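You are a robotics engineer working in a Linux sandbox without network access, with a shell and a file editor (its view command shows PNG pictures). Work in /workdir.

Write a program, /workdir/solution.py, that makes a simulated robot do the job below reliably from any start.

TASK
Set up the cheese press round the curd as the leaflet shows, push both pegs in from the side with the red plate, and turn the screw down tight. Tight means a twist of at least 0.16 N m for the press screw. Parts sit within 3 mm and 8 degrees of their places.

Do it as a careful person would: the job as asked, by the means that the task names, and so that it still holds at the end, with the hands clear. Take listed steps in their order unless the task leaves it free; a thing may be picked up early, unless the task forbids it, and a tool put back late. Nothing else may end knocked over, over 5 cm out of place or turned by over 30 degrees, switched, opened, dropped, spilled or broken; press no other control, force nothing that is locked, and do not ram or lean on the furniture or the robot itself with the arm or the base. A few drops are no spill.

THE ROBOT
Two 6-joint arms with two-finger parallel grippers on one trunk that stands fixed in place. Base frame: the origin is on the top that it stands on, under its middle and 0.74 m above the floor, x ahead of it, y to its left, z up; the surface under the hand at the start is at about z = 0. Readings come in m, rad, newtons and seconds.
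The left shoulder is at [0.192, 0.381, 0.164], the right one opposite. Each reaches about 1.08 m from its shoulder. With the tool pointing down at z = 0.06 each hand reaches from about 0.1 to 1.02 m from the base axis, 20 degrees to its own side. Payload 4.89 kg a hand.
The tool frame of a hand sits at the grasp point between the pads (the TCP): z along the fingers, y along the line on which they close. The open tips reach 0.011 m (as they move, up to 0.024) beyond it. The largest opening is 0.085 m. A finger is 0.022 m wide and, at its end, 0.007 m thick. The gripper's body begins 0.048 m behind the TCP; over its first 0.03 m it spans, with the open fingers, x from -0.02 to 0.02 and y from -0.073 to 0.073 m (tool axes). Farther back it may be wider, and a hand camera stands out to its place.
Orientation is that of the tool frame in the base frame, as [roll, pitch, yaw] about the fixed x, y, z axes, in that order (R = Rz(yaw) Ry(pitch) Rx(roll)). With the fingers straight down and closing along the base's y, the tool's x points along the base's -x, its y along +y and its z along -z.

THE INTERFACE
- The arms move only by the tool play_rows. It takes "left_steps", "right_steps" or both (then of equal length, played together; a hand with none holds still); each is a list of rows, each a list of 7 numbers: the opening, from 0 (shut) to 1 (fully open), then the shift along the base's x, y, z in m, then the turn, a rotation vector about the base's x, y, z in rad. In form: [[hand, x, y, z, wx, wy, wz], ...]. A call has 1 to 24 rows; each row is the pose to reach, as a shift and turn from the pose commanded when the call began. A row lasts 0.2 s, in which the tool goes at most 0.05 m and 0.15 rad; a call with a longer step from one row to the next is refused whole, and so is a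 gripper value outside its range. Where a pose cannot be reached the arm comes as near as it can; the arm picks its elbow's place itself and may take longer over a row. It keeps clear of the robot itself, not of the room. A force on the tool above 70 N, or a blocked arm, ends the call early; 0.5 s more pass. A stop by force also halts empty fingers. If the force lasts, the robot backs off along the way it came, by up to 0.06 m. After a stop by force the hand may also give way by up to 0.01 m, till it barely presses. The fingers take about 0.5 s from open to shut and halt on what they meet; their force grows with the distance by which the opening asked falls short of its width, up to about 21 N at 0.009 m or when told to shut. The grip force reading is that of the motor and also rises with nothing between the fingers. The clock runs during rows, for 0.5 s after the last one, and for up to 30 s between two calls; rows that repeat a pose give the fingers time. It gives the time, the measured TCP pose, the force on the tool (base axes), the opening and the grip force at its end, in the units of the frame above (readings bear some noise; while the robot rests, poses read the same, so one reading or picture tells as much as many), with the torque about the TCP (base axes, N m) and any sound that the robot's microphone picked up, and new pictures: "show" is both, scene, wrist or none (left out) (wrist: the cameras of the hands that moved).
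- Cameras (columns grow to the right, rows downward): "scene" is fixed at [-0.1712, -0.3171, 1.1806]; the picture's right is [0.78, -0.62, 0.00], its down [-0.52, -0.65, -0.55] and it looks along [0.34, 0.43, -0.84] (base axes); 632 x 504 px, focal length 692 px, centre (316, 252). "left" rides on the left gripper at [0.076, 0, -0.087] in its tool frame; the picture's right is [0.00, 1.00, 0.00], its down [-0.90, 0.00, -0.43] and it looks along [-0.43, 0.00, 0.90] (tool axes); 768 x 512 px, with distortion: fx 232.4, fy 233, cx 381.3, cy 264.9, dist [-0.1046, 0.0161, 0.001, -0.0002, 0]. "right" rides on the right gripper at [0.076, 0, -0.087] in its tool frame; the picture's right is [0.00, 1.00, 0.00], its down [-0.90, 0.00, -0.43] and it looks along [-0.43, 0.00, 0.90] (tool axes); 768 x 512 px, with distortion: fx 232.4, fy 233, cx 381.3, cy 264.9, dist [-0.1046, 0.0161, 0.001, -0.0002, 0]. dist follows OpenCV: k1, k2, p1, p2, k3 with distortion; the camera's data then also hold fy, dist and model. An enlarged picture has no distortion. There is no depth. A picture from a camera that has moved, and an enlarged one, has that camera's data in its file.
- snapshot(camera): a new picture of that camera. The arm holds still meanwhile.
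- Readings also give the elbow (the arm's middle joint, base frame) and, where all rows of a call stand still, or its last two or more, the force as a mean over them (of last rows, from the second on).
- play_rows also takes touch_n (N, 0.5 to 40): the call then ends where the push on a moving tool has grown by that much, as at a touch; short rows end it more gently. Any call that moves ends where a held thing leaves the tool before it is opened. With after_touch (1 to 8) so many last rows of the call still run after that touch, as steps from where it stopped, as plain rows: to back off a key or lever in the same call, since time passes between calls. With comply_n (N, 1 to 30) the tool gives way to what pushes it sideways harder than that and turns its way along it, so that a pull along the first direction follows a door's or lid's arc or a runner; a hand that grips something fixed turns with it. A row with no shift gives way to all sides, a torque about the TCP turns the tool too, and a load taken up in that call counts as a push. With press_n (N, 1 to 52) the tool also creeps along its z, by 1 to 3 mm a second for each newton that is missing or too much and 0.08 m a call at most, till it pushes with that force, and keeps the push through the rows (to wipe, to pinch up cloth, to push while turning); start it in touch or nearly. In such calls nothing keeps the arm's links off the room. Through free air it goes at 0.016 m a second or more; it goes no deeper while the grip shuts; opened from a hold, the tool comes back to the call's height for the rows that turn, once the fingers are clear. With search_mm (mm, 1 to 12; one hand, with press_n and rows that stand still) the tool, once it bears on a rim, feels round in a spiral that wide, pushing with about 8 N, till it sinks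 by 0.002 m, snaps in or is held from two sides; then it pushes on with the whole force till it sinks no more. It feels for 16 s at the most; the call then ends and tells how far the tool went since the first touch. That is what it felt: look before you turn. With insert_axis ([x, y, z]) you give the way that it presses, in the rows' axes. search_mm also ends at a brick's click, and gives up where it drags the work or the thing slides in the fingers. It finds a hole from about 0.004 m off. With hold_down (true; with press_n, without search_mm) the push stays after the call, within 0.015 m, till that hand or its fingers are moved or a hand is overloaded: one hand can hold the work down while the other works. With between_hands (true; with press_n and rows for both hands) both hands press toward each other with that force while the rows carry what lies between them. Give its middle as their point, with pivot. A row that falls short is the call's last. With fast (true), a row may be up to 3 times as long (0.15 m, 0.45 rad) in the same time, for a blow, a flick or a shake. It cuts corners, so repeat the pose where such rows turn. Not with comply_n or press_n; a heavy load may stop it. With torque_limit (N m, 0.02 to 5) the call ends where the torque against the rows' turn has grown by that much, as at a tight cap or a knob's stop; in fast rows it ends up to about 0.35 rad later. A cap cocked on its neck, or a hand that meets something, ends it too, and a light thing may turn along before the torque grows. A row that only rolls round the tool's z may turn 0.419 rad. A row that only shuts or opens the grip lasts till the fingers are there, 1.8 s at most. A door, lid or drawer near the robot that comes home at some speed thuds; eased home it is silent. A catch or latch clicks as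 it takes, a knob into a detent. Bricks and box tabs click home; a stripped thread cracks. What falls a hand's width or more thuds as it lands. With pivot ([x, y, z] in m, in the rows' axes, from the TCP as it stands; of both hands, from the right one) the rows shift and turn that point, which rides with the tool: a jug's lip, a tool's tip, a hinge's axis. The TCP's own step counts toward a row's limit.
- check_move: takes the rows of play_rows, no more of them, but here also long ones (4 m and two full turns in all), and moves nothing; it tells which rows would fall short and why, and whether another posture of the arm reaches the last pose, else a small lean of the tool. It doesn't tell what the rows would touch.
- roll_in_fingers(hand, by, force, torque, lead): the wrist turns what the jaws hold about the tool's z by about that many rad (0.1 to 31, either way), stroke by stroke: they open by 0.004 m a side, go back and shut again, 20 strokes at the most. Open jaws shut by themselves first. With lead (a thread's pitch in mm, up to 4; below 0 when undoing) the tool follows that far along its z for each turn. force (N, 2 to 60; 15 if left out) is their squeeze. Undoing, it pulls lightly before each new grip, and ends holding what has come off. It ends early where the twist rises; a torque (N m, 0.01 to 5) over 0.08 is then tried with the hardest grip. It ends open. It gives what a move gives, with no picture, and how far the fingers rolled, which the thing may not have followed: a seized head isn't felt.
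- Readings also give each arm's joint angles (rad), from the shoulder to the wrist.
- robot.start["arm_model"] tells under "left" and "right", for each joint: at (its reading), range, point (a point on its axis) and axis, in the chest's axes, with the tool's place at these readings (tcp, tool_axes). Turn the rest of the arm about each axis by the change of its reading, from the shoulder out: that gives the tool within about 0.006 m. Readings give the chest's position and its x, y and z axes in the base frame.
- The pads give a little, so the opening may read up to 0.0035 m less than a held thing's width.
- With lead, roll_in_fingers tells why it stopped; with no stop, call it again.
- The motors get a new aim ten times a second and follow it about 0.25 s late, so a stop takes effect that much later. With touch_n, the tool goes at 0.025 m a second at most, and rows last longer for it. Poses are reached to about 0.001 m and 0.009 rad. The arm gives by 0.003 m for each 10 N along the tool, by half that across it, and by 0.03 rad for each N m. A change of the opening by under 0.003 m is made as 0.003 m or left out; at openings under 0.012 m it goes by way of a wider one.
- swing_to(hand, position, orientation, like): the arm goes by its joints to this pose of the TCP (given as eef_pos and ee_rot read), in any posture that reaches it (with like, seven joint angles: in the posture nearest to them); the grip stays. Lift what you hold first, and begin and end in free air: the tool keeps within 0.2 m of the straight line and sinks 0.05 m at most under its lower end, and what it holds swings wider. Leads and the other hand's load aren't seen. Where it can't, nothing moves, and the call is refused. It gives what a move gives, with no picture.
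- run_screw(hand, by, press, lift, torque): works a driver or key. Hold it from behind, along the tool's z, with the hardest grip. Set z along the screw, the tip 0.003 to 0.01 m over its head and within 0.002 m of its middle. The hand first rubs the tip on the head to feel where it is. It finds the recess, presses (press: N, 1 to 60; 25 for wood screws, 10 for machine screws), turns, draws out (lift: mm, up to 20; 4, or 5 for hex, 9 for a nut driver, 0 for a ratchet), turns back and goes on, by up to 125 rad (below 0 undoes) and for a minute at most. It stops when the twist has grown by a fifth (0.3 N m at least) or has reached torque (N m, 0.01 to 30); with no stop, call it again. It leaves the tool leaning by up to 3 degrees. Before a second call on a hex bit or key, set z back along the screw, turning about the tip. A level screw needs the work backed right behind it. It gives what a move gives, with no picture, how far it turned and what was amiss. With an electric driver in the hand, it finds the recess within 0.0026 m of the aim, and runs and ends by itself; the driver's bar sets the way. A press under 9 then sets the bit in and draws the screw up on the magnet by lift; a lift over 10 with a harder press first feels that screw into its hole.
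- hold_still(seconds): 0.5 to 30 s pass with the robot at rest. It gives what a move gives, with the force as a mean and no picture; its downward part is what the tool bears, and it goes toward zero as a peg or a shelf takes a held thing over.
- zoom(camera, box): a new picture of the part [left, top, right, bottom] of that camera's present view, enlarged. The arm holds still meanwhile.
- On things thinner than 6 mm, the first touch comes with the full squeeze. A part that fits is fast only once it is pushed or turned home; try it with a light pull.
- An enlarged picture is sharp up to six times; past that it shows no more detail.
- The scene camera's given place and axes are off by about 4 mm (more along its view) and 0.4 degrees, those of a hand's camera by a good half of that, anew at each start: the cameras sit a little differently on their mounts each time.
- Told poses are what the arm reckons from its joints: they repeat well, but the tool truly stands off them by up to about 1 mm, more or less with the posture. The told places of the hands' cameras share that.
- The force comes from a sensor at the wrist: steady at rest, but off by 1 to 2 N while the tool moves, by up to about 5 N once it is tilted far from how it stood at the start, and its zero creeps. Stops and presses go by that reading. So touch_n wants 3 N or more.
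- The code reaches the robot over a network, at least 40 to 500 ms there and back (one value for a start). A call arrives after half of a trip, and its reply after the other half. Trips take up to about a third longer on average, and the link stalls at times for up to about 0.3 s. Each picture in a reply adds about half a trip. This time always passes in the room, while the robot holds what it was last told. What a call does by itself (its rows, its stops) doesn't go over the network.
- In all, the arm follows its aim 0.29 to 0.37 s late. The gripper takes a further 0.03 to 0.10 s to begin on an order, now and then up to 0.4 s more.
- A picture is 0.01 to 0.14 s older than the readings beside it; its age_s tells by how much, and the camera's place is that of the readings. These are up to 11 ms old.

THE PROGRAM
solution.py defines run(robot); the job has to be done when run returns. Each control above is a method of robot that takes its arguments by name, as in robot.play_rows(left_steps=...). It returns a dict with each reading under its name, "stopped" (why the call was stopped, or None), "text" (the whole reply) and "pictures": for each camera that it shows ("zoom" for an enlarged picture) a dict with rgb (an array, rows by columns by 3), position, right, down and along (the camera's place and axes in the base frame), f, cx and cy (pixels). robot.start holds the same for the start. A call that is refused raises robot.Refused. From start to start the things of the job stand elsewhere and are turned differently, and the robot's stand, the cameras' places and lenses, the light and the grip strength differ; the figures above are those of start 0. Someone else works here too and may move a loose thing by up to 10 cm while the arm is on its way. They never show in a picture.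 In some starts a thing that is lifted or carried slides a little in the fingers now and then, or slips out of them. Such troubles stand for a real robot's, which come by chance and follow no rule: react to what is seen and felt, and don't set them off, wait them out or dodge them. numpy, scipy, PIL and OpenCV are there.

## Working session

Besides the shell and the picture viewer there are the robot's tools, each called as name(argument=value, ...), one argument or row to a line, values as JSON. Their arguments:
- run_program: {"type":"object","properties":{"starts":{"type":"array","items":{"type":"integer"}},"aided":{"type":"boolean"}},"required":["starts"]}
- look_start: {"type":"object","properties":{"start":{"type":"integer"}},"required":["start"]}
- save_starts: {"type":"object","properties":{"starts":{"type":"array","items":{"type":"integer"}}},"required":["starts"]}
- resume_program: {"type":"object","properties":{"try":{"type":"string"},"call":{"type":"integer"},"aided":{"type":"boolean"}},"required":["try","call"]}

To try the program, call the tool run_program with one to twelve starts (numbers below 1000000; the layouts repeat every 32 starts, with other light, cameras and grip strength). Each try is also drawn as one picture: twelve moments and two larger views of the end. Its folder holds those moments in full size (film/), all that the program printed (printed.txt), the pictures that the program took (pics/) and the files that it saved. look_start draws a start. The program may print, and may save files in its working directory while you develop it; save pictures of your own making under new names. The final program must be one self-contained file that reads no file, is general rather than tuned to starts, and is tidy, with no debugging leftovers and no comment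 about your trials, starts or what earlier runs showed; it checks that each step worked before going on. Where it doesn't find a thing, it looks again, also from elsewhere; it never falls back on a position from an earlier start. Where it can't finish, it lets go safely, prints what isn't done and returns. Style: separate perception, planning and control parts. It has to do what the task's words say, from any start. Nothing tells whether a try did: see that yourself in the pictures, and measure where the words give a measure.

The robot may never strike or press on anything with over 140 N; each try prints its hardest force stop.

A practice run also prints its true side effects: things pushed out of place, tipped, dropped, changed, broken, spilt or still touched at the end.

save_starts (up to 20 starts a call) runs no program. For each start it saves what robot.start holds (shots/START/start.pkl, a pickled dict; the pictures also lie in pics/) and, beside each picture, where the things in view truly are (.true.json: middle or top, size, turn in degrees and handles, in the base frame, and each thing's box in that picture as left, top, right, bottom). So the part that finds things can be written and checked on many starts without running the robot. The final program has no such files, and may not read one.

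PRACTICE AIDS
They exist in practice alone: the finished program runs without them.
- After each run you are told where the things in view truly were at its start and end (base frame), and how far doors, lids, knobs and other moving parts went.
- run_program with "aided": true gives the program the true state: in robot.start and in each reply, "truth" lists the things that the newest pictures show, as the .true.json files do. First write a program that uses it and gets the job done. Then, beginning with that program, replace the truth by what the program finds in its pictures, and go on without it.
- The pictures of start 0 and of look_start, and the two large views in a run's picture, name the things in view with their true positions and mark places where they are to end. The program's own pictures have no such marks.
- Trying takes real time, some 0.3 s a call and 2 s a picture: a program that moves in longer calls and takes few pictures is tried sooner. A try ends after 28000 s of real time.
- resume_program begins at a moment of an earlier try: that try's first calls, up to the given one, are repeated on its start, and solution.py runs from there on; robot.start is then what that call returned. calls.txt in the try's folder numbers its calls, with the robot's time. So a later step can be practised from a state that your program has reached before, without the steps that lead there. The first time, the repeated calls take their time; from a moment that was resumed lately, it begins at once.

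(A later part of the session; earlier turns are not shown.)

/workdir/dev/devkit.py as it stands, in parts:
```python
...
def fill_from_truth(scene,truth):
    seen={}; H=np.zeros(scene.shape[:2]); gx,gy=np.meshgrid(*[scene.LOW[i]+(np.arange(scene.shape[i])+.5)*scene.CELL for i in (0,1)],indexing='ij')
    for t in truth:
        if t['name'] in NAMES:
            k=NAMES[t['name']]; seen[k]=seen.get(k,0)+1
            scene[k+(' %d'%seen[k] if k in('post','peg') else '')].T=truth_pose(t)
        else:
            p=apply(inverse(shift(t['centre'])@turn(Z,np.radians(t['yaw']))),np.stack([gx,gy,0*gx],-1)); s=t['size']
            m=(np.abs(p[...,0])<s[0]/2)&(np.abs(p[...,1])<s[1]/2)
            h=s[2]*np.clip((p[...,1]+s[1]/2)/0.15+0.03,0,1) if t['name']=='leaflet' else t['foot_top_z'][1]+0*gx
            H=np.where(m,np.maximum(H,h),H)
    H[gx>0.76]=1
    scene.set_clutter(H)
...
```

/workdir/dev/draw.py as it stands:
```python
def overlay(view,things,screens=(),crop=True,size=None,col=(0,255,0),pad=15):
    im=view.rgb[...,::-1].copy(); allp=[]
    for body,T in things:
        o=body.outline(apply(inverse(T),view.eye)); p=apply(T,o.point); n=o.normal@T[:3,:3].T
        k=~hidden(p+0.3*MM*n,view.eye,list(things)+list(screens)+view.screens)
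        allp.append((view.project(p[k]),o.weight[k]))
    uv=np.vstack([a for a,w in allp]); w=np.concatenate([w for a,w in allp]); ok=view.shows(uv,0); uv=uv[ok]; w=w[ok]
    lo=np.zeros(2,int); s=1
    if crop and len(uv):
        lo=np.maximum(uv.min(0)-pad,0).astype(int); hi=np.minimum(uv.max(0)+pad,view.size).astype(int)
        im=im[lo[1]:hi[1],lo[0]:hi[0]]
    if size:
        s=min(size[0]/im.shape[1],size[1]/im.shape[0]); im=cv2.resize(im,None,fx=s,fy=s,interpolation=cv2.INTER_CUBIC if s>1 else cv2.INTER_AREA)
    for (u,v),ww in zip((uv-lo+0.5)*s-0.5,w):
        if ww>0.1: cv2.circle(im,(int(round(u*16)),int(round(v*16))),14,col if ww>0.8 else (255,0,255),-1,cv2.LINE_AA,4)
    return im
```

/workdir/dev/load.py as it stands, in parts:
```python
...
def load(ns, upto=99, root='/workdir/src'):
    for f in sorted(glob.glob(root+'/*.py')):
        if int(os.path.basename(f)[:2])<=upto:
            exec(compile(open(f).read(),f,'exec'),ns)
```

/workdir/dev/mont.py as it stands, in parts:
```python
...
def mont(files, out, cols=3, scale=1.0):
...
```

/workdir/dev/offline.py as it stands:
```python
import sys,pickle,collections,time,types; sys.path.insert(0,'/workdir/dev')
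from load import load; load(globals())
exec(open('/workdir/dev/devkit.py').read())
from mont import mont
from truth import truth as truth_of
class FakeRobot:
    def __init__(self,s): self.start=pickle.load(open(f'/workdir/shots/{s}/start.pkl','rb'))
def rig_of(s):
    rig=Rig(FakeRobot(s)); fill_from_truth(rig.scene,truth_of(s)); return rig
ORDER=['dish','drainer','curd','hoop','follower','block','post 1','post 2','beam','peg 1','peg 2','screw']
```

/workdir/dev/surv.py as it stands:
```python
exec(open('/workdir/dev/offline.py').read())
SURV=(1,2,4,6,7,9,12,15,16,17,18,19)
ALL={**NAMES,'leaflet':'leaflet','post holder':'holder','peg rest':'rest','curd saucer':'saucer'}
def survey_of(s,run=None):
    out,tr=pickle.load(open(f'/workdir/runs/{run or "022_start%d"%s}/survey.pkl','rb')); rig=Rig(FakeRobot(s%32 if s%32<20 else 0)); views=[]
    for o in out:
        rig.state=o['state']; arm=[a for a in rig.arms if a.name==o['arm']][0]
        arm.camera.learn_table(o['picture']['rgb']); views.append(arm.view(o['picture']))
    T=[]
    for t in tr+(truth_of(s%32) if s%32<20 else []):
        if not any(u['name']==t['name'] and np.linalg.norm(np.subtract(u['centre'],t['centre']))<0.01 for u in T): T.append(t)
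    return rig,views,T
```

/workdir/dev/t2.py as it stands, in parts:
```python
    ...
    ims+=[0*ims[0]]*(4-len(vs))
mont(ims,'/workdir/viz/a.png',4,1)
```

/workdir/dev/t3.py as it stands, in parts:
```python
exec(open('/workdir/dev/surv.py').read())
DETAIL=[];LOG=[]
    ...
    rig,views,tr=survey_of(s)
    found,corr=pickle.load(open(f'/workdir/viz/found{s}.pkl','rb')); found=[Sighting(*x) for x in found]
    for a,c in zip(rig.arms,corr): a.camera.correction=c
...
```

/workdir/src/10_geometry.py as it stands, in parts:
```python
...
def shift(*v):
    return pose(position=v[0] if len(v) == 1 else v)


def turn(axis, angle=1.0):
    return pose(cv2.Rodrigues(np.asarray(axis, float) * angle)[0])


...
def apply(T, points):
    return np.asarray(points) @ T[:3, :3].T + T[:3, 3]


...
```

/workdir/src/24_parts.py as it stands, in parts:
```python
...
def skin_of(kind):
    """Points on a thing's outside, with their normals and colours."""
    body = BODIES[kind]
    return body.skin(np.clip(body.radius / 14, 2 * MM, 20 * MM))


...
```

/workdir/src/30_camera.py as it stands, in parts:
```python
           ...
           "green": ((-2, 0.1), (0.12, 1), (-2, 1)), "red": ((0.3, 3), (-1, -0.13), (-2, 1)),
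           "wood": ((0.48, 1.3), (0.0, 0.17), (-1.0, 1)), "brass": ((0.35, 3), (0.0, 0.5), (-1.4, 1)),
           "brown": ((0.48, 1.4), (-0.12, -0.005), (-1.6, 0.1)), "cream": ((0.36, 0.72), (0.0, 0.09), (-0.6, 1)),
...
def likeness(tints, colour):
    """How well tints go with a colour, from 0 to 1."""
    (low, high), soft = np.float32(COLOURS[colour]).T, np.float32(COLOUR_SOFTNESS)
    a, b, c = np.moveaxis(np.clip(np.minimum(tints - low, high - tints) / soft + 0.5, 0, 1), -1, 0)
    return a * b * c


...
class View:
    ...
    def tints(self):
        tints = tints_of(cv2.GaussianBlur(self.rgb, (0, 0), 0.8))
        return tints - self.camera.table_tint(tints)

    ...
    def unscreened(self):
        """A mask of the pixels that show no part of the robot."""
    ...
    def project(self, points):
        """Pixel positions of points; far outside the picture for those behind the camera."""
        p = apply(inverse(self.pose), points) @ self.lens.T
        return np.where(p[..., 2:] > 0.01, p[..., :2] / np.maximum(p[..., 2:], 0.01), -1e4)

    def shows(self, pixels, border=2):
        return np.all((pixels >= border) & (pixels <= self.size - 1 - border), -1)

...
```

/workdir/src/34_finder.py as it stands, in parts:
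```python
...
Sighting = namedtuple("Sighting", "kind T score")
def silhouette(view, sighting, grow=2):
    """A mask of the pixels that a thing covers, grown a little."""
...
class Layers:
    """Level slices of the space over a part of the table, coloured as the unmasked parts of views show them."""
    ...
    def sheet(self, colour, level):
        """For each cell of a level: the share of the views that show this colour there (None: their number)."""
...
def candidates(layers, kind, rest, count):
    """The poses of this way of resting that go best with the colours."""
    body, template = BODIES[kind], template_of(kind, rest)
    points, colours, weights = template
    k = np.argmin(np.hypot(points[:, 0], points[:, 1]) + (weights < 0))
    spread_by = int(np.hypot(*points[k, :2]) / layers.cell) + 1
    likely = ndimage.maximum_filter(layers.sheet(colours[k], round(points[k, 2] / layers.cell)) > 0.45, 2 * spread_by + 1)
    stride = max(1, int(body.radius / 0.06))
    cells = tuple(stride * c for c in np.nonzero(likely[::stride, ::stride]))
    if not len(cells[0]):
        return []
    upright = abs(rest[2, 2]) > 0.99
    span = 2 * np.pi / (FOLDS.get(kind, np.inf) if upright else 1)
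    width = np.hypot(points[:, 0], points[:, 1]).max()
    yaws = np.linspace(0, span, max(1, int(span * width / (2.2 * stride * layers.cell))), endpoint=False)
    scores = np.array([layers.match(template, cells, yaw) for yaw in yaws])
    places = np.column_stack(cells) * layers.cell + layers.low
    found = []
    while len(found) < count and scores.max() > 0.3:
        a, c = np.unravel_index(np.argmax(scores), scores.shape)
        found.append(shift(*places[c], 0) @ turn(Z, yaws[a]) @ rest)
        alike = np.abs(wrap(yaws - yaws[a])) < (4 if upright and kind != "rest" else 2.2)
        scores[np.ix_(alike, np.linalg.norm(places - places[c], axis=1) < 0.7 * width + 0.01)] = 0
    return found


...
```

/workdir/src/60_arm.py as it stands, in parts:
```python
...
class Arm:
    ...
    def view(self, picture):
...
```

```bash
cd /workdir && python - <<'EOF'
s=open('src/34_finder.py').read()
s=s.replace('''    k = np.argmin(np.hypot(points[:, 0], points[:, 1]) + (weights < 0))
''','''    k = np.argmin(np.hypot(points[:, 0], points[:, 1]) + (weights < 0) + (colours != Counter(colours).most_common(1)[0][0]))
''')
s=s.replace('''/ layers.cell)) > 0.45, 2 * spread_by + 1)''','''/ layers.cell)) > 0.4, 2 * spread_by + 3)''')
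s+='''

def map_table(views, known, low, high, cell):
    """Where the table ends on the left, and over each cell the height of whatever unknown thing stands there."""
    masks = [view.unscreened * np.maximum(likeness(view.tints, "table"),
                                          1 - np.max([silhouette(view, sighting, 3) for sighting in known], 0)) for view in views]
    layers = Layers(views, masks, low, high, cell)
    seen, bare = layers.sheet(None, 0) > 0.9, layers.sheet("table", 0) > 0.5
    edge = np.flatnonzero(bare.sum(0) > 0.3 * seen.sum(0) + 10).max()
    heights = np.zeros(layers.shape)
    for level in range(1, int(0.28 / cell)):
        count, table = layers.sheet(None, level).astype(float), layers.sheet("table", level)
        filled = table * (count + 0.2) < np.maximum(0.5, 0.12 * count)
        if level == 1:
            standing = ndimage.binary_opening(filled & (count > 1.5), np.ones((2, 2)))
            standing[:, edge - 2:] = False
            near = ndimage.binary_dilation(standing, iterations=2)
        standing &= filled
        heights[standing | (near & filled & (count > 2.5) & (level * cell < 0.09))] = (level + 0.5) * cell
    return low[1] + edge * cell, heights
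'''
open('src/34_finder.py','w').write(s)
s=open('src/30_camera.py').read()
s=s.replace('"wood": ((0.48, 1.3), (0.0, 0.17), (-1.0, 1))','"wood": ((0.42, 1.3), (0.005, 0.17), (-1.0, 1))')
open('src/30_camera.py','w').write(s)
EOF
cat > dev/t4.py <<'EOF'
exec(open('/workdir/dev/surv.py').read())
ims=[]
for s in map(int,sys.argv[1:]):
    rig,views,tr=survey_of(s)
    found,corr=pickle.load(open(f'/workdir/viz/found{s}.pkl','rb')); found=[Sighting(*x) for x in found]
    for a,c in zip(rig.arms,corr): a.camera.correction=c
    LO,HI=np.array([-0.1,-0.95]),np.array([0.71,0.9]); t0=time.time()
    edge,H=map_table(views,found,LO,HI,0.005); print(s,edge,time.time()-t0)
    pickle.dump((edge,H),open(f'/workdir/viz/map{s}.pkl','wb'))
    im=cv2.applyColorMap(np.uint8(np.clip(H/0.2,0,1)*255),cv2.COLORMAP_TURBO); im[H==0]=255
    im=cv2.resize(im,None,fx=2.4,fy=2.4,interpolation=cv2.INTER_NEAREST)
    px=lambda p:((np.asarray(p)[...,:2]-LO)/0.005*2.4)[...,::-1].astype(np.int32)
    for x in found: cv2.polylines(im,[cv2.convexHull(px(apply(x.T,skin_of(x.kind)[0])))],True,(0,0,0),1)
    for t in tr:
        if t['name'] not in ALL and 'size' in t:
            c=apply(shift(t['centre'])@turn(Z,np.radians(t['yaw'])),np.array([[-1,-1,0],[1,-1,0],[1,1,0],[-1,1,0]])*np.array(t['size'])/2); cv2.polylines(im,[px(c)],True,(255,0,255),1); cv2.putText(im,'%d'%(1000*t['foot_top_z'][1]),tuple(map(int,px(t['centre']))),0,0.35,(255,0,255))
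    ims.append(im)
mont(ims,'/workdir/viz/a.png',2,1)
EOF
python dev/t4.py 15 17 1 18
```

```text
15 0.4750000000000001 2.286015272140503
17 0.4750000000000001 2.306748628616333
1 0.5750000000000002 2.223281145095825
18 0.675 2.121267557144165
```

View /workdir/viz/a.png

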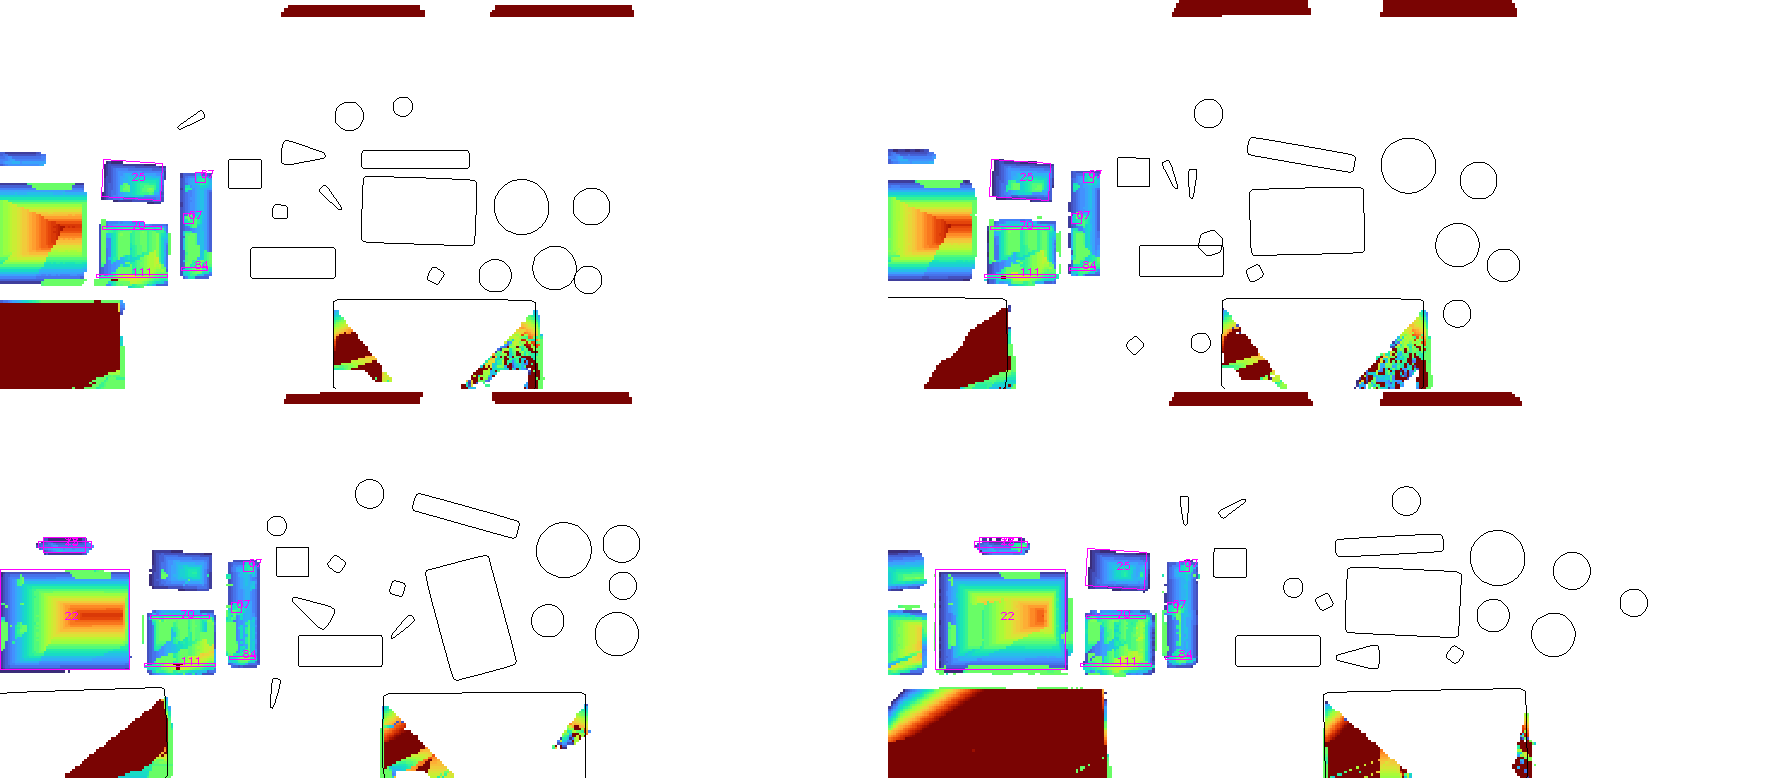

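```bash
cd /workdir && cat > dev/t3.py <<'EOF'
exec(open('/workdir/dev/surv.py').read())
ims=[]
for s in (18,):
    rig,views,tr=survey_of(s)
    found,corr=pickle.load(open(f'/workdir/viz/found{s}.pkl','rb')); found=[Sighting(*x) for x in found]
    for a,c in zip(rig.arms,corr): a.camera.correction=c
    for t in tr:
        if 'lolli' in t['name']:
            print(t); P=np.array([*t['centre'][:2],0.056])
            for v in views:
                p=v.project(P)
                if v.shows(p,3):
                    i,j=int(p[1]+.5),int(p[0]+.5); print(v.unscreened[i,j],np.round(v.tints[i,j],2),likeness(v.tints[i,j],'table'),end=' | ')
                    im=cv2.resize(cv2.getRectSubPix(v.rgb[...,::-1].copy(),(60,60),tuple(map(float,p))),None,fx=3,fy=3); cv2.circle(im,(90,90),2,(0,255,0),-1); ims.append(im)
mont(ims,'/workdir/viz/a.png',9,1)
EOF
python dev/t3.py
```

```text
{'name': 'red lollipop', 'centre': [0.27, -0.333, 0.037], 'size': [0.021, 0.021, 0.061], 'yaw': -90.0, 'tilt': 0, 'foot_top_z': [0.006, 0.067]}
1.0 [ 1.25 -0.4  -0.24] 0.0 | 1.0 [ 1.08 -0.34 -0.04] 0.0 | 1.0 [ 1.34 -0.5  -0.3 ] 0.0 | 1.0 [ 1.52 -0.55 -0.38] 0.0 | 1.0 [ 1.65 -0.63 -0.67] 0.0 | 1.0 [ 1.65 -0.61 -0.71] 0.0 | 0.0 [-0.01  0.08 -0.24] 0.0 | 1.0 [ 1.16 -0.35 -0.14] 0.0 | 1.0 [ 1.05 -0.36 -0.11] 0.0 | {'name': 'yellow lollipop', 'centre': [0.355, -0.357, 0.037], 'size': [0.021, 0.021, 0.061], 'yaw': -90.0, 'tilt': 0, 'foot_top_z': [0.006, 0.067]}
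1.0 [1.18 0.33 0.07] 0.0 | 1.0 [1.1  0.28 0.16] 0.0 | 1.0 [1.1  0.28 0.2 ] 0.0 | 1.0 [1.34 0.36 0.1 ] 0.0 | 1.0 [ 1.71  0.5  -0.13] 0.0 | 1.0 [ 1.73  0.5  -0.1 ] 0.0 | 1.0 [ 1.6   0.45 -0.13] 0.0 | 1.0 [1.27 0.42 0.09] 0.0 | 1.0 [1.05 0.36 0.13] 0.0 | 
```

View /workdir/viz/a.png

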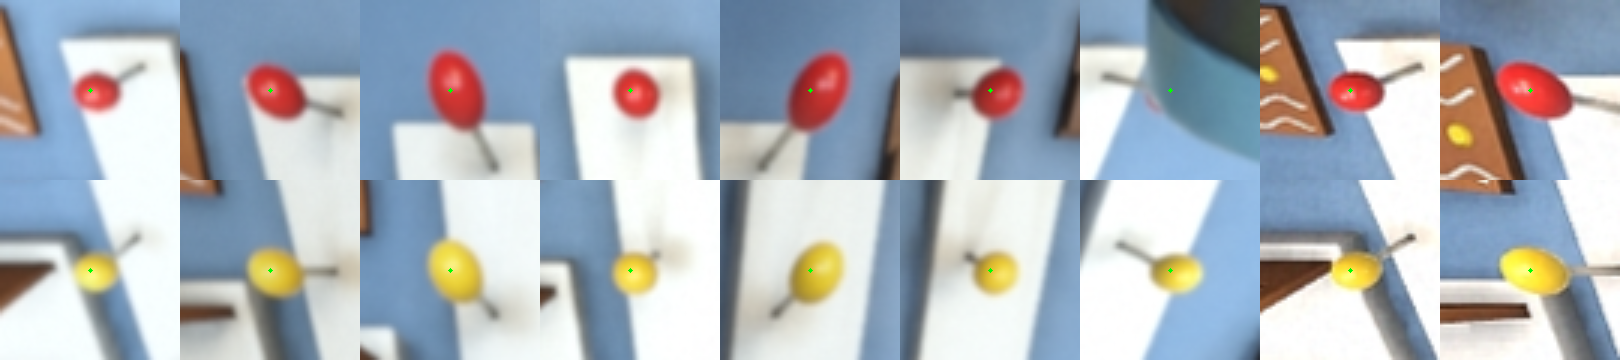

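```bash
cd /workdir && grep -n -A14 "def look\|def zoom" solution.py | head -60; python - <<'EOF'
import pickle,numpy as np
for s in (1,9,15,17):
    out,tr=pickle.load(open(f'/workdir/runs/022_start{s}/survey.pkl','rb'))
    st=pickle.load(open(f'/workdir/shots/{s}/start.pkl','rb'))
    for o in (out[0],out[-1]):
        p=o['picture']; q=st['pictures'][o['arm']]
        print(s,o['arm'],{k:(v.shape if k=='rgb' else v) for k,v in p.items() if k not in('position','right','down','along')},{k:(v.shape if k=='rgb' else v) for k,v in q.items() if k not in('position','right','down','along')})
print(st.keys())
EOF
```

```text
1232:    def look(self, points=None, margin=0.012):
1233-        """A picture from the hand's camera, enlarged round the given points if there are any."""
1234-        told = self.tool @ CAMERA_MOUNT
1235-        if points is None:
1236-            picture = self.rig.robot.snapshot(camera=self.name)["pictures"][self.name]
1237-        else:
1238-            whole = View(self.rig.lenses[self.name], self.camera, told=told)
1239-            picture = self.rig.zoom(self.name, whole, points, margin)
1240-        return self.rig.view(picture, self.camera, told, self)
1241-
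1242-
1243-class Rig:
1244-    """The robot: its latest readings, both arms and the scene before it."""
1245-
1246-    def __init__(self, robot):
--
1258:    def zoom(self, camera, whole, points, margin):
1259-        points = np.atleast_2d(points)
1260-        pixels = whole.project(np.vstack([points + s * margin * axis for axis in np.eye(3) for s in (-1, 1)]))
1261-        pixels = np.clip(pixels, 0, whole.size)
1262-        half = whole.size * np.clip((np.ptp(pixels, axis=0) / whole.size).max(), 1 / 6, 1) / 2
1263-        middle = np.clip((pixels.min(0) + pixels.max(0)) / 2, half, whole.size - half)
1264-        box = [int(round(v)) for v in (*(middle - half), *(middle + half))]
1265-        return self.robot.zoom(camera=camera, box=box)["pictures"]["zoom"]
1266-
1267-    def view(self, picture, camera, told=None, owner=None):
1268-        screens = [(capsule, np.eye(4)) for capsule in self.scene.stand]
1269-        for arm in self.arms:
1270-            capsules = arm.capsules()
1271-            screens += [(capsule, np.eye(4)) for capsule in (capsules[:4] if arm is owner else capsules[:8] + capsules[10:])]
1272-            screens.append((gripper_body(round(arm.gap / MM)), arm.tool))
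1 left {'f': 259.5, 'cx': 380.2, 'cy': 353.9, 'age_s': 0.118, 'rgb': (512, 768, 3)} {'f': 232.4, 'cx': 381.3, 'cy': 264.9, 'fy': 233.0, 'dist': array([-0.1046,  0.0161,  0.001 , -0.0002,  0.    ]), 'model': 'radial', 'age_s': 0.113, 'rgb': (512, 768, 3)}
1 right {'f': 259.5, 'cx': 380.2, 'cy': 353.9, 'age_s': 0.124, 'rgb': (512, 768, 3)} {'f': 232.4, 'cx': 381.3, 'cy': 264.9, 'fy': 233.0, 'dist': array([-0.1046,  0.0161,  0.001 , -0.0002,  0.    ]), 'model': 'radial', 'age_s': 0.106, 'rgb': (512, 768, 3)}
9 left {'f': 259.5, 'cx': 380.2, 'cy': 353.9, 'age_s': 0.082, 'rgb': (512, 768, 3)} {'f': 232.4, 'cx': 381.3, 'cy': 264.9, 'fy': 233.0, 'dist': array([-0.1046,  0.0161,  0.001 , -0.0002,  0.    ]), 'model': 'radial', 'age_s': 0.079, 'rgb': (512, 768, 3)}
9 right {'f': 259.5, 'cx': 380.2, 'cy': 353.9, 'age_s': 0.067, 'rgb': (512, 768, 3)} {'f': 232.4, 'cx': 381.3, 'cy': 264.9, 'fy': 233.0, 'dist': array([-0.1046,  0.0161,  0.001 , -0.0002,  0.    ]), 'model': 'radial', 'age_s': 0.085, 'rgb': (512, 768, 3)}
15 left {'f': 259.5, 'cx': 380.2, 'cy': 353.9, 'age_s': 0.047, 'rgb': (512, 768, 3)} {'f': 232.4, 'cx': 381.3, 'cy': 264.9, 'fy': 233.0, 'dist': array([-0.1046,  0.0161,  0.001 , -0.0002,  0.    ]), 'model': 'radial', 'age_s': 0.042, 'rgb': (512, 768, 3)}
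15 right {'f': 259.5, 'cx': 380.2, 'cy': 353.9, 'age_s': 0.028, 'rgb': (512, 768, 3)} {'f': 232.4, 'cx': 381.3, 'cy': 264.9, 'fy': 233.0, 'dist': array([-0.1046,  0.0161,  0.001 , -0.0002,  0.    ]), 'model': 'radial', 'age_s': 0.034, 'rgb': (512, 768, 3)}
17 left {'f': 259.5, 'cx': 380.2, 'cy': 353.9, 'age_s': 0.124, 'rgb': (512, 768, 3)} {'f': 232.4, 'cx': 381.3, 'cy': 264.9, 'fy': 233.0, 'dist': array([-0.1046,  0.0161,  0.001 , -0.0002,  0.    ]), 'model': 'radial', 'age_s': 0.123, 'rgb': (512, 768, 3)}
17 right {'f': 259.5, 'cx': 380.2, 'cy': 353.9, 'age_s': 0.118, 'rgb': (512, 768, 3)} {'f': 232.4, 'cx': 381.3, 'cy': 264.9, 'fy': 233.0, 'dist': array([-0.1046,  0.0161,  0.001 , -0.0002,  0.    ]), 'model': 'radial', 'age_s': 0.102, 'rgb': (512, 768, 3)}
dict_keys(['stopped', 'text', 'clock', 'left_eef_pos', 'left_ee_rot', 'left_force', 'left_moment', 'left_finger_gap', 'left_grasp_force', 'left_joint angles', 'left_elbow', 'right_eef_pos', 'right_ee_rot', 'right_force', 'right_moment', 'right_finger_gap', 'right_grasp_force', 'right_joint angles', 'right_elbow', 'chest position', 'chest axes', 'pictures', 'arm_model'])
```

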